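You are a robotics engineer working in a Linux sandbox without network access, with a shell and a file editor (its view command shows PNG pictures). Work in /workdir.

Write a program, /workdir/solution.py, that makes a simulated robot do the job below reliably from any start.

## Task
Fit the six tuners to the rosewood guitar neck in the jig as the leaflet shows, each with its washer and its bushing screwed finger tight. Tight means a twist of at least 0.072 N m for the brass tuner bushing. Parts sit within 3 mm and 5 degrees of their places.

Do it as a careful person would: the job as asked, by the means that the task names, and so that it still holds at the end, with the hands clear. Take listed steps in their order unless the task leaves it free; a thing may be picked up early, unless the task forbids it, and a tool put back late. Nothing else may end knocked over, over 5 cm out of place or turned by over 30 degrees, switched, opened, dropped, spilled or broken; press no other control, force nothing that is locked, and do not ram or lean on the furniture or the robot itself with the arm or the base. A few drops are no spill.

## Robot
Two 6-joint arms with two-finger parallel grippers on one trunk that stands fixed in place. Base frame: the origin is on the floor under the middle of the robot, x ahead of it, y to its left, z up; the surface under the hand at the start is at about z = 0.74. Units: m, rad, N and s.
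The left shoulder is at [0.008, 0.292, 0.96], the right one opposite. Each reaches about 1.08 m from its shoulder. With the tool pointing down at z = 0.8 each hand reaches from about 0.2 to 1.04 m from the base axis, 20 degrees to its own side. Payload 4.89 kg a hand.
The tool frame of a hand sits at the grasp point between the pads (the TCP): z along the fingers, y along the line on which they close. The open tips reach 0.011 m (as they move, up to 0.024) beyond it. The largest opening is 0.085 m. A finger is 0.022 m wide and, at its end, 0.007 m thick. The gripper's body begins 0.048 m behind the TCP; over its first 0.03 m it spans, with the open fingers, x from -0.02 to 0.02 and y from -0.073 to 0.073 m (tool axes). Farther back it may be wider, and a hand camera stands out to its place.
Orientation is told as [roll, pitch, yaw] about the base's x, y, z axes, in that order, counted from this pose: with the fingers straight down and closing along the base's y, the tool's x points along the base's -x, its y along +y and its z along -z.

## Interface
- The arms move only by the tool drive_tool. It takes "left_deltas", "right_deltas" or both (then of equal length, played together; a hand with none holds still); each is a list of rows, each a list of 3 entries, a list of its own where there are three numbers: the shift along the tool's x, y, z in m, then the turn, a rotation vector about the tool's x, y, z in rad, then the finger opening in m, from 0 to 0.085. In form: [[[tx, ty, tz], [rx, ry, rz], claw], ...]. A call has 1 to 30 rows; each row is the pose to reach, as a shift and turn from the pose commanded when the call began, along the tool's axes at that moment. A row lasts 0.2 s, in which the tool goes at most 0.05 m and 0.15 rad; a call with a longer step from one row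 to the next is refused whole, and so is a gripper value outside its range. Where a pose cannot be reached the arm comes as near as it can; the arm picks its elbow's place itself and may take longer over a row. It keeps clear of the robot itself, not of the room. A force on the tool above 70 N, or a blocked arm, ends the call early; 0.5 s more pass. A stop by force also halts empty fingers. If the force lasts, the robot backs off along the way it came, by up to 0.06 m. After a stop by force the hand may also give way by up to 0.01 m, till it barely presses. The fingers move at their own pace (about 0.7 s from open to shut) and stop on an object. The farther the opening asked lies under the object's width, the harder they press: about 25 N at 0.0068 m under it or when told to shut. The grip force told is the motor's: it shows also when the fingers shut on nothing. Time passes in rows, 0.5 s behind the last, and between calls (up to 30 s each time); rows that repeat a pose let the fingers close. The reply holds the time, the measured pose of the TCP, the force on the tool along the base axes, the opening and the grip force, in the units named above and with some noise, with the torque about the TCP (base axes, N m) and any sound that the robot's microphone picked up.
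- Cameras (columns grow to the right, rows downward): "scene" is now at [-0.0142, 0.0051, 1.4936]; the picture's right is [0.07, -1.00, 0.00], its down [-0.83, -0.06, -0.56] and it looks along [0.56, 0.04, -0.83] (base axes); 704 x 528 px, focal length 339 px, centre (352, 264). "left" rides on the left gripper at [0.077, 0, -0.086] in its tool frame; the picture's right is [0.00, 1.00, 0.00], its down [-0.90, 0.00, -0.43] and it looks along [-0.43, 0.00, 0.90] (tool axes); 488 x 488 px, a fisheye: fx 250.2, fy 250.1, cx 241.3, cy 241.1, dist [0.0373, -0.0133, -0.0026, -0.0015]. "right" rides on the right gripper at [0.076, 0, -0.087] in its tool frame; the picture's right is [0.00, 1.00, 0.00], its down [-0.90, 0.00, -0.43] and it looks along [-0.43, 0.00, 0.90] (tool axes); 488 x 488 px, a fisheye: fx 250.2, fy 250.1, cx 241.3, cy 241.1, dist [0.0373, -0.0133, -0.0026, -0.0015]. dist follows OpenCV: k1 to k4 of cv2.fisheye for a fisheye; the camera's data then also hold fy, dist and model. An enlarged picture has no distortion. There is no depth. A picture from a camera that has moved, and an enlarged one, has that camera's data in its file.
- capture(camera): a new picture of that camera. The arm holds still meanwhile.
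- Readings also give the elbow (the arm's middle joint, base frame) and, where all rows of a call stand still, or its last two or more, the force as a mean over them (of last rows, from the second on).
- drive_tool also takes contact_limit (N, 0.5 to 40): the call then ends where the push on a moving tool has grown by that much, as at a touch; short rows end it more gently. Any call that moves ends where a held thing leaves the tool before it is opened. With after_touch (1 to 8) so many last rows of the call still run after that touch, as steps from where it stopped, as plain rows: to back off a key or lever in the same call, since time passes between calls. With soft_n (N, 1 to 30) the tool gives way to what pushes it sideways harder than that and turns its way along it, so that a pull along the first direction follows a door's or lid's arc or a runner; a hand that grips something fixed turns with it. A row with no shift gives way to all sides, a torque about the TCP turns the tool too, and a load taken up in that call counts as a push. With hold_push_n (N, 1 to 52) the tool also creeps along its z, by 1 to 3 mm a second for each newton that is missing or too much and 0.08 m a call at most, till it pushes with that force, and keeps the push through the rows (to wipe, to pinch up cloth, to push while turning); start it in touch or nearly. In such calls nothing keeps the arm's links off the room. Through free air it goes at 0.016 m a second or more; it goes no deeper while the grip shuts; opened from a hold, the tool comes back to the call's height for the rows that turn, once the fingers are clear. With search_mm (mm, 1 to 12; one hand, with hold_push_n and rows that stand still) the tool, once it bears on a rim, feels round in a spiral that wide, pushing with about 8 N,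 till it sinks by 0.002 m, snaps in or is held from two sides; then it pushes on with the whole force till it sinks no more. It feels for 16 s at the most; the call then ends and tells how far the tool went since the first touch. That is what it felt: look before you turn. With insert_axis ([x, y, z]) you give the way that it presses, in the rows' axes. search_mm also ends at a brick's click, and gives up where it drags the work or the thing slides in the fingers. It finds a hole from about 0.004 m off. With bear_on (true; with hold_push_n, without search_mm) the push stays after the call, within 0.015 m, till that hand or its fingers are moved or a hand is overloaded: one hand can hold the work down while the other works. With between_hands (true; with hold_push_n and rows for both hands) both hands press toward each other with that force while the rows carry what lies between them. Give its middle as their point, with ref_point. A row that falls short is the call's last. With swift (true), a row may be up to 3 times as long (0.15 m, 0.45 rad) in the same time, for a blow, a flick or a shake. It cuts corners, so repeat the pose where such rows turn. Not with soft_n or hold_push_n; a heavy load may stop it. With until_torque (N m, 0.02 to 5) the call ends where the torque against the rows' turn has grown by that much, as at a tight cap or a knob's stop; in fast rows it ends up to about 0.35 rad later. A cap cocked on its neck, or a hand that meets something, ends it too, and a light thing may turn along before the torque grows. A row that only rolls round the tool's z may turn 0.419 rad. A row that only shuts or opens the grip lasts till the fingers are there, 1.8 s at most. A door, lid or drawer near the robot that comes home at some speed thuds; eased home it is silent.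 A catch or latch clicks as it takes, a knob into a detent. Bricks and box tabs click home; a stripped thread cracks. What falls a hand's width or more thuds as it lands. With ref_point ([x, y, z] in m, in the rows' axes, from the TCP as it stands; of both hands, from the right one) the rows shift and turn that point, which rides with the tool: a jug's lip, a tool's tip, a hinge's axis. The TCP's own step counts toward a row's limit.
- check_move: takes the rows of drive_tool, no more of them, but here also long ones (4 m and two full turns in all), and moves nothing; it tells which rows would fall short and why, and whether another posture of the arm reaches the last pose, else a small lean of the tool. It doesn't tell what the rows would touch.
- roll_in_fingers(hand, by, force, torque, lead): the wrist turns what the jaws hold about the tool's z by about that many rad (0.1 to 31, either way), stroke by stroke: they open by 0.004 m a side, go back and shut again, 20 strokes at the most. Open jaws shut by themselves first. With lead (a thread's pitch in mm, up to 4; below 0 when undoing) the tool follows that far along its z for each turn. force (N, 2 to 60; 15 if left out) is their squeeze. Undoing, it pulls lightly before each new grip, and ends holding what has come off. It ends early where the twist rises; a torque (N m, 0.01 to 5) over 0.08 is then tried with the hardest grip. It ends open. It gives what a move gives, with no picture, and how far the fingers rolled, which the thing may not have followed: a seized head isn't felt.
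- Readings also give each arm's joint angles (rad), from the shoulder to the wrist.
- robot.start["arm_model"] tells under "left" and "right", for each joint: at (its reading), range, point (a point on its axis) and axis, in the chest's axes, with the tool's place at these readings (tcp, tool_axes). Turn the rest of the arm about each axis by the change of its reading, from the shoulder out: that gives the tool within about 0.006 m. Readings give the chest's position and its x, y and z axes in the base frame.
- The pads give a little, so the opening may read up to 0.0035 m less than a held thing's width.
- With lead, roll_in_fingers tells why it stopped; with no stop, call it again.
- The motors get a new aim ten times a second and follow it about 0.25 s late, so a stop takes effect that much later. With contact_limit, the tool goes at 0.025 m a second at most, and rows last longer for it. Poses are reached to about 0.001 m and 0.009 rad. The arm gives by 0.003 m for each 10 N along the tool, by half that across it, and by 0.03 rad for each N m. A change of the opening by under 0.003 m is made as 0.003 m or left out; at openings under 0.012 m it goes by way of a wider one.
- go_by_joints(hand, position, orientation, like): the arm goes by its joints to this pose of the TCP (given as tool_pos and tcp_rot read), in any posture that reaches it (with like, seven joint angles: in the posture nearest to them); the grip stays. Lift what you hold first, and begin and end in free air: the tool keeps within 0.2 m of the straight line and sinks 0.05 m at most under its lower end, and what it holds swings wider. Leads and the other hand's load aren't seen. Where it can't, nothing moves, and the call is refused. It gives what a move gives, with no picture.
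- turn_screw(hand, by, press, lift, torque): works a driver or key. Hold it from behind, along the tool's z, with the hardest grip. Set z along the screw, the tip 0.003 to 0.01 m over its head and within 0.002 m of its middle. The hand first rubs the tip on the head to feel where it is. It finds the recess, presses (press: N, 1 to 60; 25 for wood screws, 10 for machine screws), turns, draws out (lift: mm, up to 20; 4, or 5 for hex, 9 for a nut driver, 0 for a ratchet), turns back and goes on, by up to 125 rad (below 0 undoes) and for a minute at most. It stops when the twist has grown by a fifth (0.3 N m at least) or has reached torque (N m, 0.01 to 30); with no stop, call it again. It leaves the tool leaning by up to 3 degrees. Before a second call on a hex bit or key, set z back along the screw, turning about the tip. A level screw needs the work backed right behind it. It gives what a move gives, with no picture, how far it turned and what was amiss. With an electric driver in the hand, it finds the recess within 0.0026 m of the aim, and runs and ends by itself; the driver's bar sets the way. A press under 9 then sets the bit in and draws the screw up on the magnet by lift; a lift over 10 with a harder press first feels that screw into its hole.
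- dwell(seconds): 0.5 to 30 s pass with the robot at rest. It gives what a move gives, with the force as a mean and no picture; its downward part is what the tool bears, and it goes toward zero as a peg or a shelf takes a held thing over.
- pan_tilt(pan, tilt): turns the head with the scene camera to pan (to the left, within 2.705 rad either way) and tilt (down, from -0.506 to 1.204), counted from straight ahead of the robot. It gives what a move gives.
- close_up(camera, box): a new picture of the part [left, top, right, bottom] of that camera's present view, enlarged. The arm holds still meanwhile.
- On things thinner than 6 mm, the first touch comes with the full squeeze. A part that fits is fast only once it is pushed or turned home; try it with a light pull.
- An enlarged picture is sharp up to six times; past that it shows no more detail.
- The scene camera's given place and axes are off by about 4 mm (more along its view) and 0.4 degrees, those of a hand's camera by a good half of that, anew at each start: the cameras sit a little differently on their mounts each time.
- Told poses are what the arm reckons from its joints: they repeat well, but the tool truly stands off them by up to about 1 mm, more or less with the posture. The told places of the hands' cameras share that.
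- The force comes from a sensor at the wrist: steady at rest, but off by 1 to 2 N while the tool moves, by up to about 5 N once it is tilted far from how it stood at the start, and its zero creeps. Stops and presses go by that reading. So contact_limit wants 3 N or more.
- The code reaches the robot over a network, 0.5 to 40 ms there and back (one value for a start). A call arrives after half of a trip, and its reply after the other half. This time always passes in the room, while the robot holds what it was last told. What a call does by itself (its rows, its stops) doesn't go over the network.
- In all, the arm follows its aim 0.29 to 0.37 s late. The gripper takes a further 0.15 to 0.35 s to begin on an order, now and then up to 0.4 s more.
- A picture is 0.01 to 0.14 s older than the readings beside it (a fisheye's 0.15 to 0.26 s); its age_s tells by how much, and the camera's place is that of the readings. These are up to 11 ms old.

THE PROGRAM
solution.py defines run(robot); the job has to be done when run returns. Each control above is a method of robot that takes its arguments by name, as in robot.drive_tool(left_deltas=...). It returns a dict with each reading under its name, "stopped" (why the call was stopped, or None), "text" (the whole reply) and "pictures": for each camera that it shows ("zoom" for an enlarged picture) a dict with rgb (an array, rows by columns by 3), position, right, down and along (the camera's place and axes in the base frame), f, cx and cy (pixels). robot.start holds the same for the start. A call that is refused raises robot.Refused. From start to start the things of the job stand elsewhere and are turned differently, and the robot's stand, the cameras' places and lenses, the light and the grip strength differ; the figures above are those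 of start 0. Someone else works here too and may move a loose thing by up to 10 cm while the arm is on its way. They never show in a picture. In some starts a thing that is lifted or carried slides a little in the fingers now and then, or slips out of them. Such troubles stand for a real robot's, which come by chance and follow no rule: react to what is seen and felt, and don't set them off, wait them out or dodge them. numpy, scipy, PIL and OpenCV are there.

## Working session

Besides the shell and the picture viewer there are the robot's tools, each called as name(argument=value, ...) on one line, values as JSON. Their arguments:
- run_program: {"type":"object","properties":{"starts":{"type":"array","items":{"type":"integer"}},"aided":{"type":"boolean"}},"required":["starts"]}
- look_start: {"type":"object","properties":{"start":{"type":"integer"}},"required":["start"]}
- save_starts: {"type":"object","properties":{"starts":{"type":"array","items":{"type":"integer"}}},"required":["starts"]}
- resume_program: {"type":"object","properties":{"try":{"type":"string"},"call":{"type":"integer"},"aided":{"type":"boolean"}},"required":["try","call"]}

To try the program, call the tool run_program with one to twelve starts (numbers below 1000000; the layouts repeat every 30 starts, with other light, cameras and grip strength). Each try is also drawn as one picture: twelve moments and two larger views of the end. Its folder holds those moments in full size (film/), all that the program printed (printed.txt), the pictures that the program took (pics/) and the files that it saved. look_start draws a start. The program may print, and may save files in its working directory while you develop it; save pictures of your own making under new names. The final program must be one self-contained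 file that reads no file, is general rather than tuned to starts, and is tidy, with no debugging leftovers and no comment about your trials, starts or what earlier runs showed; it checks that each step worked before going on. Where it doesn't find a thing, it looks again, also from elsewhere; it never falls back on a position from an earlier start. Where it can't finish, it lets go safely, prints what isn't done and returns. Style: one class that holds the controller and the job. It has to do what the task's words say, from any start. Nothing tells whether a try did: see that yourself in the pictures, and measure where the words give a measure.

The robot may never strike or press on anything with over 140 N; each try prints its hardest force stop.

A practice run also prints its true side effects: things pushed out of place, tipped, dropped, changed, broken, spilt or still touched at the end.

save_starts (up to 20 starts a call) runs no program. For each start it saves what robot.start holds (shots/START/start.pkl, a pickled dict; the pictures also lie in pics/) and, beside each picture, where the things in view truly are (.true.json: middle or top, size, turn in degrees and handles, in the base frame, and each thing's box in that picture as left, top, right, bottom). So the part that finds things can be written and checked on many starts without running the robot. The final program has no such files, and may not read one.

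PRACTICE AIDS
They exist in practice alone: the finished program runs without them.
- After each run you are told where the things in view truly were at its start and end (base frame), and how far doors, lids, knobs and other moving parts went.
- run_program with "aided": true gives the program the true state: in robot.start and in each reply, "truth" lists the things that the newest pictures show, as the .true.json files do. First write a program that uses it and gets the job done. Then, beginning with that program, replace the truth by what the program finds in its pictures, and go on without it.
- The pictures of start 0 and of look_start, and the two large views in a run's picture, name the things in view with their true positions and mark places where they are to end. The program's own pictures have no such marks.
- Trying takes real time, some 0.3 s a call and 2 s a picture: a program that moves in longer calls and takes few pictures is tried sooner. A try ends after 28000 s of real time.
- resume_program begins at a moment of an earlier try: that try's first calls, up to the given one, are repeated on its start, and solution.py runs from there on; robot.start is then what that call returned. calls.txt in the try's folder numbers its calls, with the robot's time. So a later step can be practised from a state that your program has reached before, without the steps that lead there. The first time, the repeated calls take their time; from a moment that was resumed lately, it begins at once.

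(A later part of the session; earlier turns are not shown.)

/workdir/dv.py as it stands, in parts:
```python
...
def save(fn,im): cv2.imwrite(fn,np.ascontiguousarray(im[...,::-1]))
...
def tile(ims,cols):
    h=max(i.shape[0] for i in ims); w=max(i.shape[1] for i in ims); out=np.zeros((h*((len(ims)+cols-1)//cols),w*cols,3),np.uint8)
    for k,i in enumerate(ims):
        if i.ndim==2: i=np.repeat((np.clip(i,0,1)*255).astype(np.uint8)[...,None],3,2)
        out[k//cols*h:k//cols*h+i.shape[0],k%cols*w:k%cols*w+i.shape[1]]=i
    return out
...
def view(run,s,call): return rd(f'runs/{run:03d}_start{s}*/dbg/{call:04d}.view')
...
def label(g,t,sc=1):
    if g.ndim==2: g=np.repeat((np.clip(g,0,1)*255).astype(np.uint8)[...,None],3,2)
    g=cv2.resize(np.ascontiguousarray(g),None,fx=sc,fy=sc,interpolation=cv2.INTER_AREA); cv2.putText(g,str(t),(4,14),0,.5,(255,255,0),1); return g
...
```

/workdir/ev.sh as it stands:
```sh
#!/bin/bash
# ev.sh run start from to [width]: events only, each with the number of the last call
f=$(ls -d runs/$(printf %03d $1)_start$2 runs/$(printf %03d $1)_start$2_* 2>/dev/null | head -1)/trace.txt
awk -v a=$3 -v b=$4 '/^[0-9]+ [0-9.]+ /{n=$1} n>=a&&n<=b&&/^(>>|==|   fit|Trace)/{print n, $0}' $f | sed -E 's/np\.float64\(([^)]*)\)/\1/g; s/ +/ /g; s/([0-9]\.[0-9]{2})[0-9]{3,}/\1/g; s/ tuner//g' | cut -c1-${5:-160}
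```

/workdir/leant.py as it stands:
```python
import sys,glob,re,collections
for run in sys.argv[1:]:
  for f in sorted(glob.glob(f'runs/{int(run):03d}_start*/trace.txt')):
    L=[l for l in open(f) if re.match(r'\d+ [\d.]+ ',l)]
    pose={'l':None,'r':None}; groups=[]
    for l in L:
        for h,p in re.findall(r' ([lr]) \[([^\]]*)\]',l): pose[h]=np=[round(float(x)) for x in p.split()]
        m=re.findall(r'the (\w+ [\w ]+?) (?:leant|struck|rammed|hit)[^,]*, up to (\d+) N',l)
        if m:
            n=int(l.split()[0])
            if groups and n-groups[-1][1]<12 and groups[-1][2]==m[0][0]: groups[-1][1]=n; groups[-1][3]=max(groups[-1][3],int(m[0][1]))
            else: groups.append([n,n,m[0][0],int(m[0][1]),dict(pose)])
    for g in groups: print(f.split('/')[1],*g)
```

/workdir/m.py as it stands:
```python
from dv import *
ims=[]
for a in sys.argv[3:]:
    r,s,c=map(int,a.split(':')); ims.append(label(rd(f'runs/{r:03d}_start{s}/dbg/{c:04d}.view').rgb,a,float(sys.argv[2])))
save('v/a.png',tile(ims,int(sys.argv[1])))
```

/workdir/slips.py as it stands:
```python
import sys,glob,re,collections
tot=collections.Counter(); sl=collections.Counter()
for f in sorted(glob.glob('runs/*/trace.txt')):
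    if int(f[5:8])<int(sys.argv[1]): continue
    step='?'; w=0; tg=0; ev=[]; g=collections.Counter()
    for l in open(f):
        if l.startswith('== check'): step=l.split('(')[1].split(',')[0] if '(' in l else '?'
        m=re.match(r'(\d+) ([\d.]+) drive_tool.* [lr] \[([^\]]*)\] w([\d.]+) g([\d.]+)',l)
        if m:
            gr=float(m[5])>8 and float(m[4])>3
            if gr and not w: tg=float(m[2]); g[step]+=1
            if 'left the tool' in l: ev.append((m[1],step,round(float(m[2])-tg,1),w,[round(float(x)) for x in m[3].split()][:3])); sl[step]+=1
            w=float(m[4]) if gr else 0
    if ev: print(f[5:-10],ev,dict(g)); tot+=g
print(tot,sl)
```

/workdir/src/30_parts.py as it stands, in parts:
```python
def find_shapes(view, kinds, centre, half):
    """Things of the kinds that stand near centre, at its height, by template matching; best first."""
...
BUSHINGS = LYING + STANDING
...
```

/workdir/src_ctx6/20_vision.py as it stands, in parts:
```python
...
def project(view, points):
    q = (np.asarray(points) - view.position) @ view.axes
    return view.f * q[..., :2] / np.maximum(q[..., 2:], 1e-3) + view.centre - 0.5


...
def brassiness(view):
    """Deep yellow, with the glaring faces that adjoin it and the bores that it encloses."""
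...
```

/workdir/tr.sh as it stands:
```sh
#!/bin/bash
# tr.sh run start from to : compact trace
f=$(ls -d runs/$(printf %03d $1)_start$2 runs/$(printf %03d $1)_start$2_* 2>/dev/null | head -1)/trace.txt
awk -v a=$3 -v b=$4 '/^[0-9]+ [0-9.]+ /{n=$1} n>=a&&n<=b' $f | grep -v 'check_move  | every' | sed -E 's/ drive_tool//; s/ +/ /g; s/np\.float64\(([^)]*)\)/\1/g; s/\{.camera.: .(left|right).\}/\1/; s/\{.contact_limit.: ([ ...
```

```bash
cd /workdir; python3 leant.py 34; for s in 0 6 15; do echo == $s; sed -E 's/\[-?[0-9.]+, -?[0-9.]+, (-?[0-9.]+)\], 1\)/F\1)/g; s/np.float64//g' runs/034_start$s/flat.txt | cut -c1-210; done
```

```text
== 0
119 inset 1.9 gap 0.9000000000000001 pitch 0 up 0.0 [22.7, (-0.1, -0.1, F2.2), 4.8, (-0.2, 0.3, F1.8), 0.4] touch 0 -0.1 w 0.0 0.0 no 
168 stuck up 0.001 [4.4, (-0.1, 1.1, F0.2), 3.6, (-0.2, 1.4, F0.4), 3.1, (-0.1, 1.2, F1.3), 2.6]
222 inset 1.7 gap 0.9000000000000001 pitch 20 up 0.0 [4.0, (-0.2, 0.9, F2.8), 3.0, (-0.3, 0.8, F3.0), 1.5, (-0.1, -0.4, F0.1), 0.2] touch 1 0.7 w 0.0 0.0 no 
268 stuck up 0.0 [20.7, (-0.1, 1.0, F3.3), 18.0, (-0.1, 1.0, F2.8), 12.3, (-0.3, 0.8, F2.9), 9.5]
302 blocked 0.0048000000000000265 0.0 0.0009000000000000001 [8.6, (-0.2, 1.1, F3.6), 7.5, (-0.2, 0.1, F0.8), -0.3]
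332 inset 1.9 gap 0.9000000000000001 pitch 20 up 0.0 [1.2, (-0.2, -0.1, F0.0), 0.4] touch 1 1.3 w 0.0 0.0 no 
381 stuck up 0.001 [14.3, (-0.1, 1.3, F0.6), 13.3, (0.0, 1.0, F1.6), 12.3, (-0.2, 1.0, F3.2), 10.6]
433 blocked 0.004779929979978448 0.0 0.0004 [10.6, (-0.4, 1.1, F3.4), 6.8, (-0.3, 0.9, F3.6), 2.2, (-0.2, -0.4, F0.6), -0.2]
452 inset 2.0 gap 0.9000000000000001 pitch 20 up 0.001 [0.5] touch 1 -0.4 w 0.0 0.0 no 
508 inset 1.6 gap 0.9000000000000001 pitch 20 up 0.0 [8.2, (-0.3, 1.1, F3.9), 5.4, (-0.4, 1.1, F3.4), 3.7, (-0.3, -0.3, F0.4), 0.1] touch 1 1.2 w 0.0 0.0 no 
515 lost up 0.0 inset 0.0015 []
590 stuck up 0.001 [21.6, (-0.2, 1.3, F0.7), 17.9, (-0.2, 1.1, F3.4), 15.2, (-0.3, 1.1, F3.5), 13.7]
616 inset 2.5 gap 0.9000000000000001 pitch 0 up 0.0 [14.5, (-0.2, -0.1, F0.5), 0.3] touch 0 -0.2 w 0.0 0.0 no 
645 blocked 0.005018267780214303 0.0 0.0004 [6.0, (-0.2, -0.1, F2.4), -2.0]
663 blocked 0.004834351337827503 0.0 0.0004 [-2.0]
680 inset 0.9 gap 0.9000000000000001 pitch 32 up 0.0 [-1.3] touch 1 0.5 w 14.8 14.8 OK (array([-0.6,  0.4,  0. ]), 0.97)
736 stuck up 0.001 [21.0, (-0.3, 1.0, F3.1), 19.6, (-0.3, 1.2, F1.1), 17.6, (-0.2, 1.1, F0.8), 16.7]
780 stuck up 0.0 [16.6, (-0.3, 1.1, F3.8), 15.0, (-0.3, 1.3, F3.3), 13.7, (-0.1, 1.2, F3.2), 11.7]
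824 stuck up 0.0 [10.1, (-0.5, 0.9, F3.1), 8.4, (-0.2, 1.1, F3.3), 7.5, (-0.5, 1.2, F3.1), 5.9]
873 blocked 0.004622077185230444 0.0 0.0009000000000000001 [7.4, (-0.2, 1.1, F3.4), 6.9, (-0.1, 0.8, F4.4), 4.0, (-0.1, 0.7, F3.3), 2.6]
903 inset 3.1 gap 0.4 pitch 32 up 0.0 [1.1, (-0.2, 0.0, F0.9), 0.1] touch 1 1.3 w 0.0 0.0 no 
947 blocked 0.004800745261105743 0.0 0.0004 [8.3, (-0.2, 1.0, F4.2), 5.9, (-0.1, -0.2, F0.3), 0.4]
== 6
124 blocked 0.004611190946474442 0.5585053606381855 0.0009000000000000001 [26.5, (-0.3, -0.0, F2.2), 5.7, (-0.4, -0.0, F2.1), 1.8, (-0.4, -0.3, F0.2), 1.4]
136 blocked 0.004422754687508523 0.5585053606381855 0.0009000000000000001 [0.5]
191 inset 1.8 gap 0.9000000000000001 pitch 20 up 0.0 [2.1, (-0.2, -0.3, F-0.8), 1.0, (-0.3, -0.4, F0.2), 0.8, (-0.3, -0.3, F-0.3), 0.3] touch 1 3.0 w 0.0 0.0 no 
229 blocked 0.004500578006701894 0.5585053606381855 0.0009000000000000001 [4.2, (-0.2, 0.2, F1.1), 1.4, (-0.3, -0.4, F0.3), 0.5]
284 inset 2.8 gap 0.9000000000000001 pitch 0 up 0.0 [1.3, (-0.3, -0.4, F0.1), 0.9, (-0.1, -0.3, F0.0), 0.8, (-0.4, -0.5, F0.4), 0.6] touch 0 -0.4 w 0.0 0.0 no 
336 blocked 0.006415809113335724 0.5585053606381855 0.0009000000000000001 [6.2, (-0.3, -0.3, F0.1), 0.7, (-0.4, -0.5, F0.3), 0.8, (-0.3, -0.3, F0.1), 0.1]
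390 blocked 0.005390920442069014 0.5585053606381855 0.0009000000000000001 [1.7, (-0.5, 0.8, F0.2), 1.6, (-0.3, 0.8, F0.4), 1.7, (-0.3, 0.7, F0.3), 1.7]
444 blocked 0.003918368209189893 0.5585053606381855 0.0009000000000000001 [0.9, (-0.6, 0.7, F0.6), 0.9, (-0.3, 0.7, F-0.2), 0.9, (-0.3, 0.8, F0.2), 0.9]
456 blocked 0.005091258762874085 0.5585053606381855 0.0009000000000000001 [0.2]
509 blocked 0.004903108396885458 0.5585053606381855 0.0009000000000000001 [1.0, (-0.2, 0.9, F0.7), 0.9, (-0.2, 0.7, F0.2), 0.9, (-0.2, 1.0, F0.5), 0.9]
522 blocked 0.003986363358574274 0.3490658503988659 0.0004 [0.1]
579 inset 2.7 gap 0.9000000000000001 pitch 32 up 0.0 [1.7, (-0.4, -0.3, F-0.3), 1.2, (-0.5, -0.4, F0.5), 1.2, (-0.4, -0.3, F0.4), 1.2] touch 1 2.3 w 0.0 0.0 no 
625 stuck up 0.0 [7.3, (-0.3, 1.1, F3.7), 6.6, (-0.3, 1.0, F2.4), 4.9, (-0.4, 1.0, F1.8), 3.9]
673 blocked 0.003517506128410619 0.5585053606381855 0.0009000000000000001 [5.5, (-0.4, 0.9, F2.5), 3.5, (-0.4, 0.8, F2.4), 3.3, (-0.4, 0.8, F2.5), 1.8]
717 inset 1.6 gap 0.9000000000000001 pitch 20 up 0.0 [1.8, (-0.2, -0.2, F0.5), 1.0, (-0.0, -0.3, F0.0), 0.1] touch 1 0.7 w 0.0 0.0 no 
773 inset 3.6 gap 0.4 pitch 20 up 0.0 [6.1, (-0.4, 0.1, F2.6), 1.2, (-0.4, -0.4, F0.5), 0.8, (-0.3, -0.3, F-0.5), 0.6] touch 1 1.8 w 0.0 0.0 no 
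833 inset 4.8 gap 0.9000000000000001 pitch 32 up 0.001 [4.5, (-0.2, 1.1, F-0.2), 2.3, (-0.2, 1.0, F0.6), 2.1, (-0.3, 1.0, F0.2), 1.8] touch 1 2.6 w 0.0 0.0 no 
876 inset 1.7 gap 0.4 pitch 32 up 0.0 [8.8, (-0.3, 0.6, F2.5), 1.4, (-0.2, -0.2, F-0.5), 0.2] touch 1 2.4 w 0.0 0.0 no 
925 stuck up 0.001 [12.5, (-0.3, 1.1, F2.4), 11.6, (-0.3, 1.0, F2.6), 10.2, (-0.4, 1.1, F2.8), 8.8]
967 stuck up 0.0 [8.8, (-0.3, 1.0, F2.7), 8.0, (-0.2, 1.1, F2.7), 6.9, (-0.4, 1.0, F2.0), 6.2]
1019 inset 3.3 gap 0.9000000000000001 pitch 32 up 0.0 [5.5, (-0.1, 1.0, F2.5), 4.5, (-0.4, 1.0, F2.2), 3.6, (-0.4, -0.2, F-0.7), 1.1] touch 1 2.2 w 0.0 0.0 no 
1065 stuck up 0.0 [8.5, (-0.4, 1.0, F2.2), 7.3, (-0.2, 1.1, F2.6), 5.1, (-0.1, 1.1, F2.4), 4.8]
== 15
122 stuck up 0.001 [21.5, (-0.1, 1.3, F0.5), 19.7, (0.0, 1.4, F0.2), 18.8, (-0.3, 1.0, F2.1), 17.4]
171 blocked 0.004922038585320476 0.0 0.0009000000000000001 [17.3, (0.0, 1.2, F3.0), 15.9, (-0.1, -0.1, F0.0), 5.6, (0.0, -0.2, F-0.1), 1.3]
226 inset 2.2 gap 0.4 pitch 20 up 0.0 [2.0, (-0.1, -0.1, F-0.2), 1.2, (-0.1, -0.2, F-0.1), 0.7, (-0.2, 0.0, F-0.3), 0.7] touch 1 2.9 w 0.0 0.0 no 
283 inset 3.5 gap 0.9000000000000001 pitch 20 up 0.0 [5.0, (-0.2, 1.2, F2.8), 4.6, (-0.3, 1.2, F2.4), 4.1, (0.0, 0.0, F0.5), 1.3] touch 1 2.4 w 0.0 0.0 no 
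329 stuck up 0.0 [11.2, (0.0, 1.4, F2.8), 10.5, (-0.1, 1.4, F3.1), 8.8, (-0.1, 1.1, F2.4), 8.0]
371 stuck up 0.0 [8.8, (0.1, 1.2, F3.6), 6.8, (-0.1, 1.0, F3.4), 5.0, (0.0, 1.0, F3.3), 4.1]
428 inset 3.6 gap 0.9000000000000001 pitch 32 up 0.0 [2.6, (-0.2, 0.6, F2.2), 2.1, (-0.2, 0.0, F-0.2), 1.1, (-0.1, -0.2, F-0.2), 0.6] touch 1 2.5 w 0.0 0.0 no 
480 blocked 0.004835257999953879 0.0 0.0004 [7.5, (0.0, 0.2, F-0.1), 1.2, (-0.2, 0.1, F-0.3), 1.0, (0.0, 0.0, F-0.8), 0.9]
536 inset 3.0 gap 0.4 pitch 20 up 0.0 [0.9, (0.1, -0.1, F-0.1), 0.8, (-0.1, -0.2, F-0.1), 0.8, (-0.1, -0.1, F0.1), 0.8] touch 1 3.2 w 0.0 0.0 no 
585 stuck up 0.001 [16.4, (-0.3, 1.2, F2.1), 15.4, (-0.1, 1.1, F0.4), 13.2, (-0.1, 1.9, [0.7, 0.4, -0.2], 0), 11.6]
639 inset 2.7 gap 0.4 pitch 20 up 0.0 [10.9, (-0.2, 1.1, F3.1), 9.9, (0.0, 0.8, F1.9), 2.0, (-0.1, -0.1, F-0.2), 0.5] touch 1 3.1 w 0.0 0.0 no 
688 stuck up 0.001 [13.5, (-0.1, 1.2, F2.9), 10.7, (0.2, 1.3, F1.6), 9.8, (-0.1, 1.1, F2.9), 4.6]
741 blocked 0.005216873892801899 0.0 0.0004 [4.6, (-0.2, 1.2, F3.3), 4.1, (-0.1, 0.8, F3.3), 3.2, (0.0, 0.6, F2.5), 1.8]
795 blocked 0.005259369542309544 0.0 0.0009000000000000001 [1.1, (-0.1, 1.0, F-0.3), 1.0, (-0.2, 1.0, F0.6), 1.0, (-0.2, 0.8, F-0.1), 1.1]
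853 inset 3.2 gap 0.9000000000000001 pitch 32 up 0.001 [1.1, (0.0, 0.9, F0.3), 1.1, (-0.2, 0.7, F0.4), 1.1, (-0.2, 1.0, F0.3), 1.0] touch 1 1.7 w 0.0 0.0 no 
899 stuck up 0.0 [9.8, (0.0, 1.2, F3.2), 8.0, (-0.2, 1.1, F3.0), 5.7, (-0.2, 1.1, F3.3), 4.3]
925 inset 3.7 gap 0.9000000000000001 pitch 32 up 0.0 [4.3, (-0.2, 0.1, F0.2), 0.7] touch 1 1.6 w 0.0 0.0 no 
981 blocked 0.004842056188367527 0.0 0.0009000000000000001 [5.5, (0.0, 1.1, F2.9), 4.3, (-0.2, 1.2, F3.6), 3.9, (-0.2, 0.8, F2.5), 2.6]
1040 inset 4.2 gap 0.9000000000000001 pitch 20 up 0.001 [2.5, (-0.2, 1.1, F0.8), 2.3, (-0.3, 1.0, F0.2), 2.2, (-0.3, 1.2, F0.4), 2.0] touch 1 2.7 w 0.0 0.0 no 
1098 blocked 0.005086105320793677 0.0 0.0004 [4.8, (-0.2, 1.2, F0.6), 2.8, (-0.1, 1.2, F0.3), 2.5, (-0.1, 1.1, F0.4), 2.1]
1131 inset 1.6 gap 0.4 pitch 20 up 0.0 [2.8, (-0.2, -0.1, F0.3), 0.1] touch 1 2.0 w 14.4 14.4 OK (array([-0.6, -0.1,  0.1]), 0.96)
1195 inset 2.8 gap 0.4 pitch 32 up 0.0 [31.7, (-0.2, 0.2, F-0.3), 5.0, (0.0, 0.0, F-0.2), 1.4, (-0.2, -0.3, F0.0), 0.6] touch 1 1.9 w 0.0 0.0 no 
```

```bash
cd /workdir && python3 slips.py 28 | grep -v "^033\|034_start0 \|034_start6 \|034_start15 " | cut -c1-330
```

```text
028_start1 [('216', "'fit_tuner'", 5.4, 5.8, [376, 294, 860])] {"'fit_tuner'": 9, "'lower_neck'": 1, "'fit_washer'": 4}
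028_start11 [('59', "'fit_tuner'", 2.7, 5.6, [251, 284, 824])] {"'fit_tuner'": 4}
028_start17 [('816', "'set_bushing'", 6.5, 13.6, [416, -65, 859])] {"'fit_tuner'": 6, "'lower_neck'": 1, "'fit_washer'": 6, "'set_bushing'": 14, "'screw_down'": 1}
028_start20 [('61', "'fit_tuner'", 4.4, 0, [302, 383, 859])] {"'fit_tuner'": 9, "'lower_neck'": 1, "'fit_washer'": 6, "'set_bushing'": 12, "'screw_down'": 1}
028_start21 [('349', "'fit_washer'", 5.3, 14.5, [763, 9, 857])] {"'fit_tuner'": 6, "'lower_neck'": 1, "'fit_washer'": 6}
029_start7 [('213', "'calibrate_left'", 27.3, 0, [508, 337, 774]), ('248', "'calibrate_left'", 71.9, 0, [395, 0, 781]), ('297', "'calibrate_left'", 117.8, 0, [381, 0, 776])] {"'calibrate_left'": 4}
030_start0 [('134', "'calibrate_left'", 80.7, 0, [440, 275, 774]), ('200', "'calibrate_left'", 160.0, 0, [441, 276, 775])] {"'calibrate_left'": 1}
030_start13 [('170', "'calibrate_left'", 2.0, 14.0, [388, 323, 783]), ('196', "'calibrate_left'", 32.0, 0, [389, 326, 774]), ('214', "'calibrate_left'", 54.0, 0, [390, 325, 781]), ('228', "'calibrate_left'", 3.4, 14.0, [389, 325, 781])] {"'calibrate_left'": 4}
030_start20 [('194', "'calibrate_left'", 39.8, 0, [373, 313, 774])] {"'calibrate_left'": 2}
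031_start0 [('92', "'calibrate_left'", 38.0, 0, [487, 282, 788]), ('136', "'calibrate_left'", 117.7, 0, [487, 283, 775]), ('147', "'calibrate_left'", 134.0, 0, [487, 280, 778]), ('158', "'calibrate_left'", 0.0, 0, [487, 281, 776]), ('166', "'calibrate_left'", 12.8, 0, [488, 280, 781]), ('173', "'calibrate_left'", 24.3, 0, [488, 
031_start13 [('106', "'calibrate_left'", 11.7, 0, [437, 333, 775]), ('188', "'calibrate_left'", 27.8, 0, [435, 319, 783]), ('202', "'calibrate_left'", 1.8, 13.5, [435, 319, 775]), ('215', "'calibrate_left'", 25.3, 0, [434, 315, 780]), ('242', "'calibrate_left'", 83.8, 0, [435, 315, 780])] {"'calibrate_left'": 6}
031_start17 [('89', "'calibrate_left'", 26.2, 0, [511, 341, 778]), ('100', "'calibrate_left'", 49.0, 0, [511, 342, 778]), ('118', "'calibrate_left'", 79.0, 0, [511, 341, 775]), ('154', "'calibrate_left'", 1.5, 14.1, [511, 334, 777]), ('173', "'calibrate_left'", 37.4, 0, [511, 343, 776]), ('178', "'calibrate_left'", 47.8, 0, [511
031_start20 [('89', "'calibrate_left'", 26.3, 0, [390, 325, 776]), ('100', "'calibrate_left'", 54.1, 0, [389, 325, 783]), ('120', "'calibrate_left'", 18.6, 0, [390, 327, 785]), ('147', "'calibrate_left'", 71.6, 0, [390, 327, 777]), ('164', "'calibrate_left'", 100.3, 0, [390, 319, 773]), ('165', "'calibrate_left'", 101.3, 0, [389
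031_start29 [('94', "'calibrate_left'", 36.9, 0, [457, 234, 774]), ('137', "'calibrate_left'", 122.1, 0, [457, 235, 774]), ('143', "'calibrate_left'", 140.0, 0, [456, 235, 778]), ('149', "'calibrate_left'", 151.6, 0, [456, 235, 780]), ('178', "'calibrate_left'", 2.0, 14.0, [457, 237, 778]), ('191', "'calibrate_left'", 25.8, 0, [
032_start11 [('326', "'fit_tuner'", 2.5, 19.9, [402, 350, 819])] {"'fit_tuner'": 10, "'lower_neck'": 1, "'fit_washer'": 7, "'fit_bushing'": 13}
032_start14 [('792', "'fit_bushing'", 5.7, 13.6, [380, 326, 863]), ('859', "'fit_bushing'", 5.6, 13.9, [407, 318, 864]), ('1602', "'fit_bushing'", 2.3, 13.9, [383, 369, 804])] {"'fit_tuner'": 8, "'lower_neck'": 1, "'fit_washer'": 6, "'fit_bushing'": 18}
032_start15 [('124', "'fit_tuner'", 4.3, 0, [310, 335, 859]), ('313', "'fit_tuner'", 2.5, 19.9, [485, 277, 819])] {"'fit_tuner'": 9, "'lower_neck'": 1, "'fit_washer'": 6, "'fit_bushing'": 15}
032_start16 [('782', "'fit_bushing'", 6.5, 13.6, [381, 320, 863])] {"'fit_tuner'": 8, "'lower_neck'": 1, "'fit_washer'": 6, "'fit_bushing'": 17}
032_start22 [('86', "'fit_tuner'", 3.8, 5.6, [269, 334, 859])] {"'fit_tuner'": 3}
032_start6 [('83', "'fit_tuner'", 6.2, 20.0, [562, 158, 859]), ('603', "'fit_bushing'", 2.7, 14.3, [436, -207, 804])] {"'fit_tuner'": 7, "'lower_neck'": 1, "'fit_washer'": 6, "'fit_bushing'": 15}
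032_start7 [('191', "'fit_tuner'", 2.8, 20.0, [453, 432, 818]), ('712', "'fit_bushing'", 5.8, 13.6, [357, 131, 859]), ('1134', "'fit_bushing'", 7.6, 13.6, [392, 81, 859])] {"'fit_tuner'": 7, "'lower_neck'": 1, "'fit_washer'": 6, "'fit_bushing'": 15}
032_start9 [('205', "'fit_tuner'", 2.7, 19.9, [490, 358, 819])] {"'fit_tuner'": 3}
034_start1 [('168', "'fit_tuner'", 6.4, 20.2, [387, 264, 859]), ('967', "'fit_bushing'", 7.3, 13.7, [386, 302, 787]), ('1199', "'fit_bushing'", 5.2, 14.0, [424, 335, 864])] {"'fit_tuner'": 10, "'lower_neck'": 1, "'fit_washer'": 6, "'fit_bushing'": 23}
034_start20 [('410', "'fit_tuner'", 4.2, 20.0, [318, 329, 859]), ('537', "'fit_tuner'", 6.0, 5.6, [426, 363, 859]), ('1081', "'fit_bushing'", 4.3, 14.4, [206, -110, 859])] {"'fit_tuner'": 13, "'lower_neck'": 1, "'fit_washer'": 6, "'fit_bushing'": 19}
034_start4 [('1516', "'fit_bushing'", 8.1, 13.5, [400, 254, 862]), ('1588', "'fit_bushing'", 5.9, 14.4, [391, 288, 859])] {"'fit_tuner'": 7, "'lower_neck'": 1, "'fit_washer'": 6, "'fit_bushing'": 22}
Counter({"'fit_tuner'": 192, "'fit_bushing'": 157, "'fit_washer'": 77, "'calibrate_left'": 57, "'set_bushing'": 26, "'lower_neck'": 13, "'calibrate_right'": 4, "'screw_down'": 2}) Counter({"'calibrate_left'": 80, "'fit_tuner'": 23, "'fit_bushing'": 12, "'set_bushing'": 1, "'fit_washer'": 1, "'calibrate_right'": 1})
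```

```bash
cd /workdir && ./ev.sh 34 3 345 520 170 | grep -v " fit \|seen"; ./tr.sh 34 3 380 392 170 | grep -v "^T\|check_move\| fit "
```

```text
346 >> seated [ 0.8054 -0.1915 -1.2841] -1.28 0.68
346 == checkpoint 346 ('fit_tuner', (5,))
352 >> close []
358 >> close []
364 >> close []
370 >> close [('bass', 0.33), ('treble', 0.96), ('toppled0', 0.11), ('toppled1', 0.15), ('toppled2', 0.15), ('toppled3', 0.26), ('toppled4', 0.14), ('toppled5', 0.15), ('
370 >> grasps left [(0.0, 180, 0, 0), (7.0, 0, 0, 0), (7.0, 30, 0, 0), (7.0, 60, 0, 0)]
376 >> fits [('treble', -0.4, 0.85)]
388 >> in hand 0.97
388 >> held [-0.4794 -0.0259 29.6449] 0.97
390 >> depth [0.189 0.0697 0.0593]
403 >> seated [ 1.269 -0.8016 -1.812 ] 0.84 0.65
403 >> TROUBLE the treble does not sit in its pocket
404 == checkpoint 404 ('fit_tuner', (5,))
412 >> seated [ 1.0711 0.4078 -1.8279] 0.95 0.61
421 >> close [('bass', 0.28), ('treble', 0.57), ('toppled0', 0.12), ('toppled1', 0.14), ('toppled2', 0.3), ('toppled3', 0.22), ('toppled4', 0.1), ('toppled5', 0.19), ('to
421 >> grasps left [(5.6, 180, 0, 0), (7.0, 270, 0, 0), (7.2, 210, 0, 0), (7.5, 90, 0, 0)]
426 >> fits [('treble', 23.1, 0.63)]
436 >> in hand 1.0
436 >> held [ 0.5021 -0.2379 29.6439] 1.0
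438 >> depth [ 0.241 -0.4062 -1.2417]
451 >> seated [ 0.6946 0.1858 -1.8576] 0.73 0.59
451 >> TROUBLE the treble does not sit in its pocket
452 == checkpoint 452 ('fit_tuner', (5,))
460 >> seated [ 0.3837 -0.8811 -1.9007] 0.70 0.61
469 >> close [('bass', 0.32), ('treble', 0.57), ('toppled0', 0.11), ('toppled1', 0.14), ('toppled2', 0.29), ('toppled3', 0.14), ('toppled4', 0.13), ('toppled5', 0.21), ('
469 >> grasps left [(7.2, 150, 0, 0), (8.2, 180, 20, 0), (8.4, 30, 20, 0), (8.5, 270, 20, 0)]
477 >> fits [('treble', 22.8, 0.67)]
493 == checkpoint 493 ('fit_tuner', (5,))
499 >> close [('bass', 0.33), ('treble', 0.98), ('toppled0', 0.1), ('toppled1', 0.14), ('toppled2', 0.09), ('toppled3', 0.22), ('toppled4', 0.1), ('toppled5', 0.18), ('to
499 >> grasps left [(0.0, 180, 0, 0), (7.0, 30, 0, 0), (7.0, 60, 0, 0), (7.0, 90, 0, 0)]
505 >> fits [('treble', -1.0, 0.91)]
517 >> in hand 1.0
517 >> held [-0.1293 0.052 29.7319] 1.0
380 401.4 CL3.0 l [ 351.5 316.9 778.6 -2268. 2. -2. ] w26.0 g0.1 F[-0.8, 0.1, 0.4] M[-0.01, -0.11, 0.03] 
381 402.7 l [ 351.6 316.9 778.7 -2268. 2. -2. ] w20.0 g37.0 F[-0.6, -0.4, 0.7] M[0.04, -0.09, 0.03] 
382 403.9 l [ 351.6 316.9 778.7 -2268. 2. -2. ] w20.0 g36.9 F[-0.7, 0.0, 0.6] M[0.0, -0.1, 0.03] 
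383 405.5 l [ 351.1 316.6 819.3 -2268. 2. -2. ] w20.0 g37.0 F[-0.7, 0.0, -0.3] M[-0.01, -0.09, 0.02] 
385 406.6 l [ 350.9 316.6 859.3 -2268. 0. -2. ] w20.0 g36.8 F[-0.4, -0.2, -1.0] M[0.02, -0.06, 0.01] 
386 410.6 l [462.4 246.7 858.9 -10. -4. -1. ] w20.0 g36.7 F[-0.9, 0.0, -0.4] M[0.0, -0.12, 0.02] 
387 412.2 l [461.9 246.6 819.3 -12. 2. -2. ] w20.0 g36.8 F[-0.5, -0.1, 0.2] M[0.02, -0.06, 0.02] 
388 412.2 close_up left
>> in hand 0.9772727272727273
>> held [-0.4794 -0.0259 29.6449] 0.9772727272727273
389 413.5 l [461.6 247.6 808.9 5. -7. -2. ] w20.0 g36.8 F[0.0, -0.3, 0.3] M[0.04, -0.01, 0.03] 
390 415.4 CL3.0 l [461.9 247.4 803.1 5. -7. -2. ] w20.0 g36.9 F[-0.7, 0.1, 1.2] M[-0.01, -0.13, 0.04] | TOUCH
>> depth [0.189 0.0697 0.0593]
391 416.6 l [461.9 247.4 803.1 5. -7. -2. ] w26.0 g0.0 F[-0.7, -0.1, 0.7] M[0.02, -0.09, 0.04] 
392 417.8 l [461.9 247.4 803.1 5. -7. -2. ] w26.0 g0.1 F[-0.8, 0.1, 0.8] M[0.0, -0.12, 0.04] 
```

```bash
cd /workdir && ./ev.sh 34 23 1180 1548 190 | grep -v " fit "
```

```text
1183 >> top [-0.25 -0.2 14. ]
1184 >> bore [-0.1 0.55 0. ]
1189 >> sunk 10.19 [0. 0. 0.]
1202 >> head [-0.351 -0.6874 12.5396] 31.20 0.81
1227 >> head [ 0.4501 -0.3661 3.2939] -22.51 0.7875
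1243 >> twists [0. 0.09 0.12 0.12 0.14 0.16 0.18]
1246 == checkpoint 1246 ('fit_bushing', (5,))
1251 >> seen []
1255 >> seen []
1261 >> seen []
1266 >> seen []
1270 >> seen []
1274 >> seen []
1278 >> seen []
1283 >> seen []
1283 >> TROUBLE no loose bushing is to be seen
1283 == checkpoint 1283 ('fit_bushing', (5,))
1292 >> head [0. 0. 4.] 0.0 0.0
1297 >> seen []
1303 >> seen []
1307 >> seen []
1313 >> seen []
1318 >> seen []
1322 >> seen []
1326 >> seen []
1330 >> seen []
1335 >> seen []
1335 >> TROUBLE no loose bushing is to be seen
1335 == checkpoint 1335 ('fit_bushing', (5,))
1344 >> head [0. 0. 4.] 0.0 0.0
1349 >> seen []
1353 >> seen []
1359 >> seen [('upright bushing', [0.349, -0.088, 0.749], 0.31)]
1364 >> close [('bushing', 0.23), ('tilted bushing', 0.27), ('upright bushing', 0.83), ('upended bushing', 0.98)]
1364 >> grasps left [(0.5, 330, 0, -5), (0.9, 210, 0, -7), (1.0, 150, 0, -5), (1.0, 30, 0, 0)]
1374 >> fits [('upright bushing', -0.4, 0.74), ('upended bushing', 6.1, 0.5)]
1392 == checkpoint 1392 ('fit_bushing', (5,))
1399 >> close [('bushing', 0.97), ('tilted bushing', 1.0), ('upright bushing', 0.17), ('upended bushing', 0.18)]
1404 >> fits [('bushing', -0.7, 0.77), ('tilted bushing', -0.9, 0.71)]
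1419 >> top [-0.05 0. 14. ]
1420 >> bore [-0.15 -0.15 0. ]
1428 >> sunk 9.76 [0. 0. 0.]
1441 >> head [ 0.0113 0.0884 12.0499] 31.85 0.80
1469 >> head [0.0647 0.9859 3.9334] 36.12 0.86
1499 >> twists [ 0. 0.027 0.007 0.017 -0.003 0.007 0.007 0.007 0.007 0.017 0.007 0.007 0.017 0.007 0.017 0.007 0.007 0.017 0.007 0.027]
1502 >> TROUBLE the bushing is not tight
1502 == checkpoint 1502 ('fit_bushing', (5,))
1512 >> head [0.4291 0.8661 3.6346] 1.52 0.9625
1528 >> head [0.0875 0.7047 3.8457] 46.71 0.7625
1543 >> twists [0. 0.127 0.137 0.117 0.137 0.157 0.157]
1548 == checkpoint 1548 end
```

```bash
cd /workdir && ./tr.sh 34 23 1441 1530 330 | grep "roll\|^T \[(" | cut -c1-420; python3 m.py 4 0.7 34:23:1255 34:23:1251 34:23:1313 34:23:1359 34:23:1364 34:23:1469 34:3:403 34:3:421;  grep -h ">> seated" runs/03[24]_start*/trace.txt | sed 's/[][]/ /g' | awk '$NF>0.3{print $5}' | sort -n | awk '{a[NR]=$1}END{print a[1],a[2],a[3],a[4],a[5],a[6],a[7],a[8],a[int(NR*.1)],a[int(NR/2)],a[int(NR*.9)],a[NR-2],a[NR-1],a[NR],NR}'
```

```text
T [(' washer', [0.511, 0.161, 0.799], -19.0, 0, [0.798, 0.799]), (' washer', [0.463, 0.161, 0.799], -33.0, 0, [0.798, 0.799]), (' washer', [0.463, 0.205, 0.799], -42.0, 0, [0.798, 0.799]), (' washer', [0.511, 0.205, 0.799], -27.0, 0, [0.798, 0.799]), (' washer', [0.463, 0.249, 0.799], -25.0, 0, [0.798, 0.799]), (' washer', [0.51
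1444 2237.3 roll_in_fingers {'hand': 'left', 'by': 11.8, 'force': 15, 'torque': 0.1, 'lead': 0.75} l [ 510.7 249.5 825.2 -110. 4. 7. ] w18.9 g0.0 F[0.1, -0.5, -1.2] M[0.04, 0.02, 0.01] | fingers rolled: 11.798 strokes: 6
1450 2283.7 roll_in_fingers {'hand': 'left', 'by': 11.8, 'force': 15, 'torque': 0.1, 'lead': 0.75} l [ 510.8 250.3 825.5 -2482. -2. 19. ] w18.9 g0.1 F[-0.4, -0.8, -1.0] M[0.08, -0.06, 0.01] | fingers rolled: 11.798 strokes: 5
1454 2335.8 roll_in_fingers {'hand': 'left', 'by': 11.8, 'force': 15, 'torque': 0.1, 'lead': 0.75} l [ 510.5 248.9 825.2 -1712. 12. 9. ] w19.2 g0.1 F[-0.1, 0.0, -0.7] M[-0.02, -0.01, 0.0] | fingers rolled: 11.798 strokes: 5
1458 2387.5 roll_in_fingers {'hand': 'left', 'by': 11.8, 'force': 15, 'torque': 0.1, 'lead': 0.75} l [ 510.2 249.4 826.6 -951. 2. 37. ] w19.2 g0.1 F[-0.3, -0.2, -1.4] M[0.02, -0.06, 0.01] | fingers rolled: 11.798 strokes: 5
T [(' washer', [0.511, 0.162, 0.799], -19.0, 0, [0.798, 0.799]), (' washer', [0.463, 0.161, 0.799], -33.0, 0, [0.798, 0.799]), (' washer', [0.463, 0.205, 0.799], -42.0, 0, [0.798, 0.799]), (' washer', [0.511, 0.205, 0.799], -27.0, 0, [0.798, 0.799]), (' washer', [0.463, 0.25, 0.799], -25.0, 0, [0.798, 0.799]), (' washer', [0.511
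T [(' washer', [0.511, 0.162, 0.799], -19.0, 0, [0.798, 0.799]), (' washer', [0.463, 0.161, 0.799], -33.0, 0, [0.798, 0.799]), (' washer', [0.463, 0.205, 0.799], -42.0, 0, [0.798, 0.799]), (' washer', [0.511, 0.205, 0.799], -27.0, 0, [0.798, 0.799]), (' washer', [0.463, 0.25, 0.799], -25.0, 0, [0.798, 0.799]), (' washer', [0.511
T [(' washer', [0.511, 0.162, 0.799], -19.0, 0, [0.798, 0.799]), (' washer', [0.463, 0.161, 0.799], -33.0, 0, [0.798, 0.799]), (' washer', [0.463, 0.205, 0.799], -42.0, 0, [0.798, 0.799]), (' washer', [0.511, 0.205, 0.799], -27.0, 0, [0.798, 0.799]), (' washer', [0.463, 0.25, 0.799], -25.0, 0, [0.798, 0.799]), (' washer', [0.511
T [(' washer', [0.511, 0.162, 0.799], -19.0, 0, [0.798, 0.799]), (' washer', [0.463, 0.161, 0.799], -33.0, 0, [0.798, 0.799]), (' washer', [0.463, 0.205, 0.799], -42.0, 0, [0.798, 0.799]), (' washer', [0.511, 0.205, 0.799], -27.0, 0, [0.798, 0.799]), (' washer', [0.463, 0.25, 0.799], -25.0, 0, [0.798, 0.799]), (' washer', [0.511
1515 2468.8 roll_in_fingers {'hand': 'left', 'by': 11.8, 'force': 15, 'torque': 0.1, 'lead': 0.75} l [ 511.1 249.6 825.5 -1791. 2. 0. ] w21.3 g0.1 F[-0.3, -0.5, -1.0] M[0.05, -0.03, 0.0] | fingers rolled: 6.109 strokes: 4 stopped: the twist at the wrist rose to the torque asked for
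T [(' washer', [0.511, 0.162, 0.799], -19.0, 0, [0.798, 0.799]), (' washer', [0.463, 0.161, 0.799], -33.0, 0, [0.798, 0.799]), (' washer', [0.463, 0.205, 0.799], -42.0, 0, [0.798, 0.799]), (' washer', [0.511, 0.205, 0.799], -27.0, 0, [0.798, 0.799]), (' washer', [0.463, 0.25, 0.799], -25.0, 0, [0.798, 0.799]), (' washer', [0.511
T [(' washer', [0.511, 0.162, 0.799], -19.0, 0, [0.798, 0.799]), (' washer', [0.463, 0.161, 0.799], -33.0, 0, [0.798, 0.799]), (' washer', [0.463, 0.205, 0.799], -42.0, 0, [0.798, 0.799]), (' washer', [0.511, 0.205, 0.799], -27.0, 0, [0.798, 0.799]), (' washer', [0.463, 0.25, 0.799], -25.0, 0, [0.798, 0.799]), (' washer', [0.511
-1.9007 -1.8576 -1.8279 -1.812 -1.7297 -1.6685 -1.5998 -1.5259 -1.3635 -0.8484 -0.372 -0.1826 -0.1457 -0.0988 122
```

View /workdir/v/a.png

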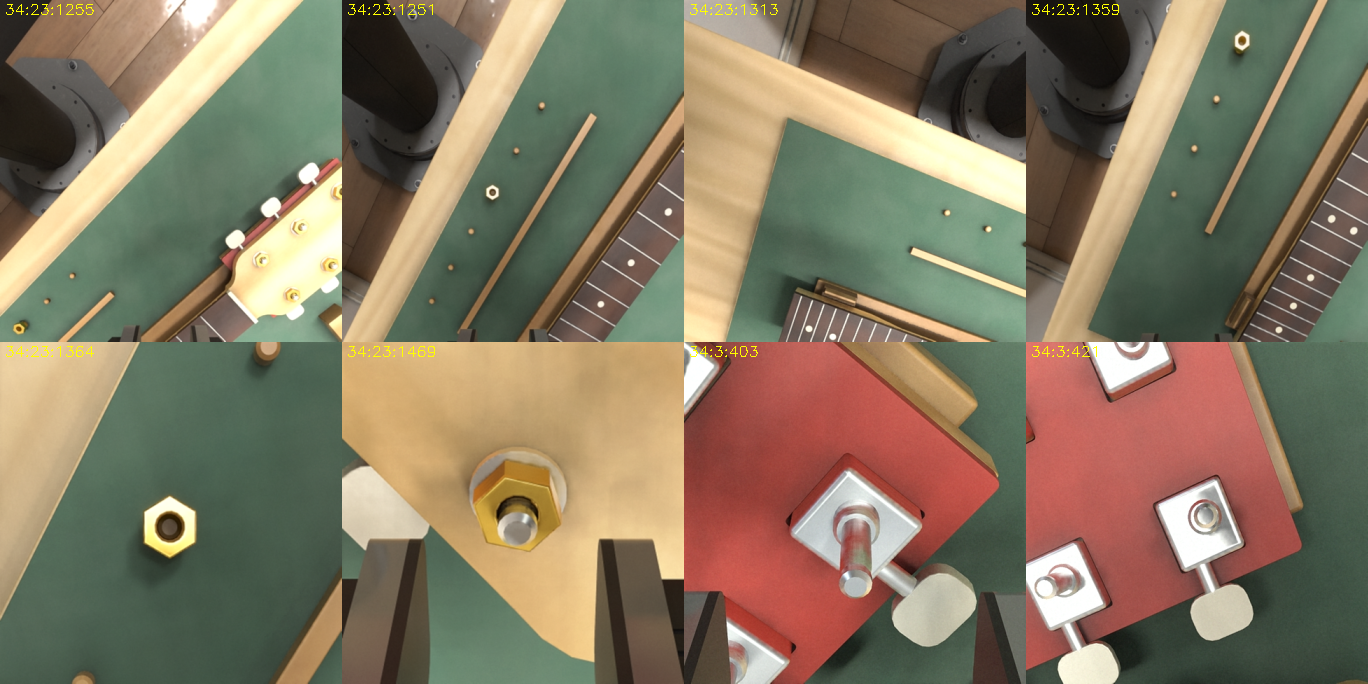

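```bash
cd /workdir && cat > e.py <<'E'
from dv import *
ims=[]
P=np.array([.349,-.088,.756])
for n in (1251,1255,1303,1307,1359,1364):
    v=view(34,23,n); u=project(v,P).round().astype(int)
    if not (12<u[0]<476 and 12<u[1]<476): print(n,u); continue
    h=24 if n!=1364 else 70
    cr=lambda im: cv2.resize(cv2.getRectSubPix(im,(2*h,2*h),(float(u[0]),float(u[1]))),(240,240),interpolation=cv2.INTER_NEAREST)
    ims+= [label(cr(v.rgb),n),cr(brassiness(v).astype(np.float32))]
    for k in BUSHINGS: k.least=.1
    print(n,[(t.kind.name,round(float(t.score),2)) for t in find_shapes(v,BUSHINGS,np.r_[P[:2],.749],.01)], v.rgb[u[1],u[0]-8:u[0]+9:2].tolist())
save('v/a.png',tile(ims,4))
E
python3 e.py; for p in "1 767" "1 809" "4 707" "8 779" "20 583"; do set -- $p; echo "== $p"; ./ev.sh 34 $1 $(($2-45)) $2 200 | grep "close\|grasps\|fits" | tail -3; ./tr.sh 34 $1 $(($2-2)) $2 240 | grep -v "^T\|>>\| fit " | tail -2; done
```

```text
1251 [] [[253, 244, 214], [253, 240, 212], [97, 74, 37], [124, 102, 73], [121, 100, 76], [120, 99, 72], [132, 114, 86], [255, 249, 230], [200, 195, 173]]
1255 [('upright bushing', 0.78), ('tilted bushing', 0.12)] [[249, 204, 97], [247, 202, 96], [247, 205, 100], [241, 211, 114], [127, 117, 39], [78, 79, 16], [90, 81, 24], [108, 91, 47], [68, 75, 58]]
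1303 [] [[255, 255, 235], [255, 250, 214], [99, 74, 36], [133, 109, 80], [134, 110, 84], [126, 103, 72], [176, 162, 127], [255, 255, 238], [208, 200, 162]]
1307 [('upright bushing', 0.78), ('tilted bushing', 0.14)] [[161, 121, 43], [124, 85, 14], [177, 139, 56], [233, 196, 96], [230, 202, 106], [119, 109, 37], [74, 73, 24], [68, 68, 38], [51, 62, 49]]
1359 [('tilted bushing', 0.26), ('bushing', 0.12), ('tilted bushing', 0.12)] [[243, 234, 202], [255, 249, 230], [254, 248, 232], [253, 243, 224], [238, 225, 199], [232, 219, 194], [252, 242, 222], [254, 245, 229], [255, 245, 223]]
1364 [('upright bushing', 0.92)] [[101, 85, 66], [100, 85, 67], [99, 84, 66], [97, 80, 64], [92, 76, 61], [90, 75, 59], [89, 74, 58], [89, 74, 58], [86, 71, 56]]
== 1 767
755 >> close [('bushing', 0.22), ('tilted bushing', 0.21), ('upright bushing', 0.44), ('upended bushing', 0.44)]
755 >> grasps left [(0.8, 30, 0, -7), (0.8, 330, 0, -7), (1.2, 15, 0, -5), (1.2, 345, 0, -5)]
765 >> fits [('upright bushing', -11.9, 0.47), ('upended bushing', -9.7, 0.8)]
766 870.0 l [204.9 -80.9 795.3 607. -2. 0. ] w18.4 g0.1 F[-0.3, 0.0, 0.9] M[-0.02, -0.09, -0.01] 
767 872.7 CL3.0 l [204.8 -81.4 773.1 606. -2. -1. ] w18.4 g0.0 F[-0.7, -0.9, 2.0] M[0.07, -0.15, -0.03] | TOUCH
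== 1 809
797 >> close [('bushing', 0.22), ('tilted bushing', 0.23), ('upright bushing', 0.3), ('upended bushing', 0.4)]
797 >> grasps left [(0.2, 330, 0, -5), (1.3, 330, 0, -7), (2.1, 330, 18, -7), (2.3, 150, 0, 5)]
807 >> fits [('upright bushing', -13.7, 0.42), ('upended bushing', -9.9, 0.69)]
808 916.2 l [206.4 -79.2 795.4 608. 0. 2. ] w19.4 g0.0 F[-0.9, -0.5, 2.1] M[0.04, -0.18, -0.02] 
809 918.8 CL3.0 l [206.2 -79.8 773.2 606. 0. 0. ] w19.4 g0.6 F[-0.1, -0.7, 1.4] M[0.04, -0.08, -0.01] | TOUCH
== 4 707
691 >> close [('bushing', 0.2), ('tilted bushing', 0.25), ('upright bushing', 0.26), ('upended bushing', 0.39)]
694 >> grasps left [(0.2, 330, 0, -5), (0.5, 150, 0, 0), (0.5, 330, 0, 0), (0.8, 330, 0, -7)]
705 >> fits [('upright bushing', -14.3, 0.5), ('upended bushing', -10.8, 0.96)]
706 778.3 l [ 206.4 -185.2 796.6 -2749. 0. -2. ] w18.3 g0.0 F[0.5, 0.1, -0.2] M[-0.03, 0.06, 0.05] 
707 780.9 CL3.0 l [ 206.4 -185.5 773.2 -2749. 0. 0. ] w18.3 g0.0 F[0.4, 0.5, 1.4] M[0.02, 0.03, 0.06] | TOUCH
== 8 779
739 >> close [('bushing', 0.28), ('tilted bushing', 0.25), ('upright bushing', 0.37), ('upended bushing', 0.56)]
742 >> grasps left [(0.8, 330, 0, -7), (1.2, 345, 0, -5), (1.3, 330, 0, -5), (1.8, 345, 0, -7)]
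760 >> fits [('upright bushing', -14.4, 0.59), ('upended bushing', -8.7, 0.85)]
778 852.5 check_move | left hand would fall short: row 1, 5, 6, 7 (row 1: the arm would meet the other arm; short by 0.004 m and 0.0 rad; no clear posture reaches the last pose from here; it does with the tool turned by [-0.14, 0.227, 0.0] 
779 852.5 check_move | left hand would fall short: row 1, 2, 8, 9, 10, 11 (row 1: the arm would meet the other arm; short by 0.004 m and 0.0 rad; no clear posture reaches the last pose from here; it does with the tool turned by [-0.14, 0.22
== 20 583
565 >> close [('bass', 0.17), ('treble', 0.23), ('toppled0', 0.23), ('toppled1', 0.21), ('toppled2', 0.13), ('toppled3', 0.17), ('toppled4', 0.15), ('toppled5', 0.37), ('toppled6', 0.3), ('toppled7', 
569 >> close [('bass', 0.17), ('treble', 0.2), ('toppled0', 0.24), ('toppled1', 0.25), ('toppled2', 0.48), ('toppled3', 0.13), ('toppled4', 0.3), ('toppled5', 0.39), ('toppled6', 0.31), ('toppled7', 0
569 >> grasps left [(56.3, 90, 22, 0), (59.3, 270, -20, 0), (69.3, 90, 0, 0), (69.3, 90, -20, 0)]
582 621.8 l [ 340. 223.4 807.2 1541. 380. 2. ] w0.0 g16.9 F[0.0, -0.6, -0.5] M[0.04, 0.03, -0.01] 
583 623.1 l [ 340. 223.4 807.2 1541. 380. 2. ] w0.0 g16.7 F[0.0, -0.7, -0.5] M[0.06, 0.02, 0.0] 
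```

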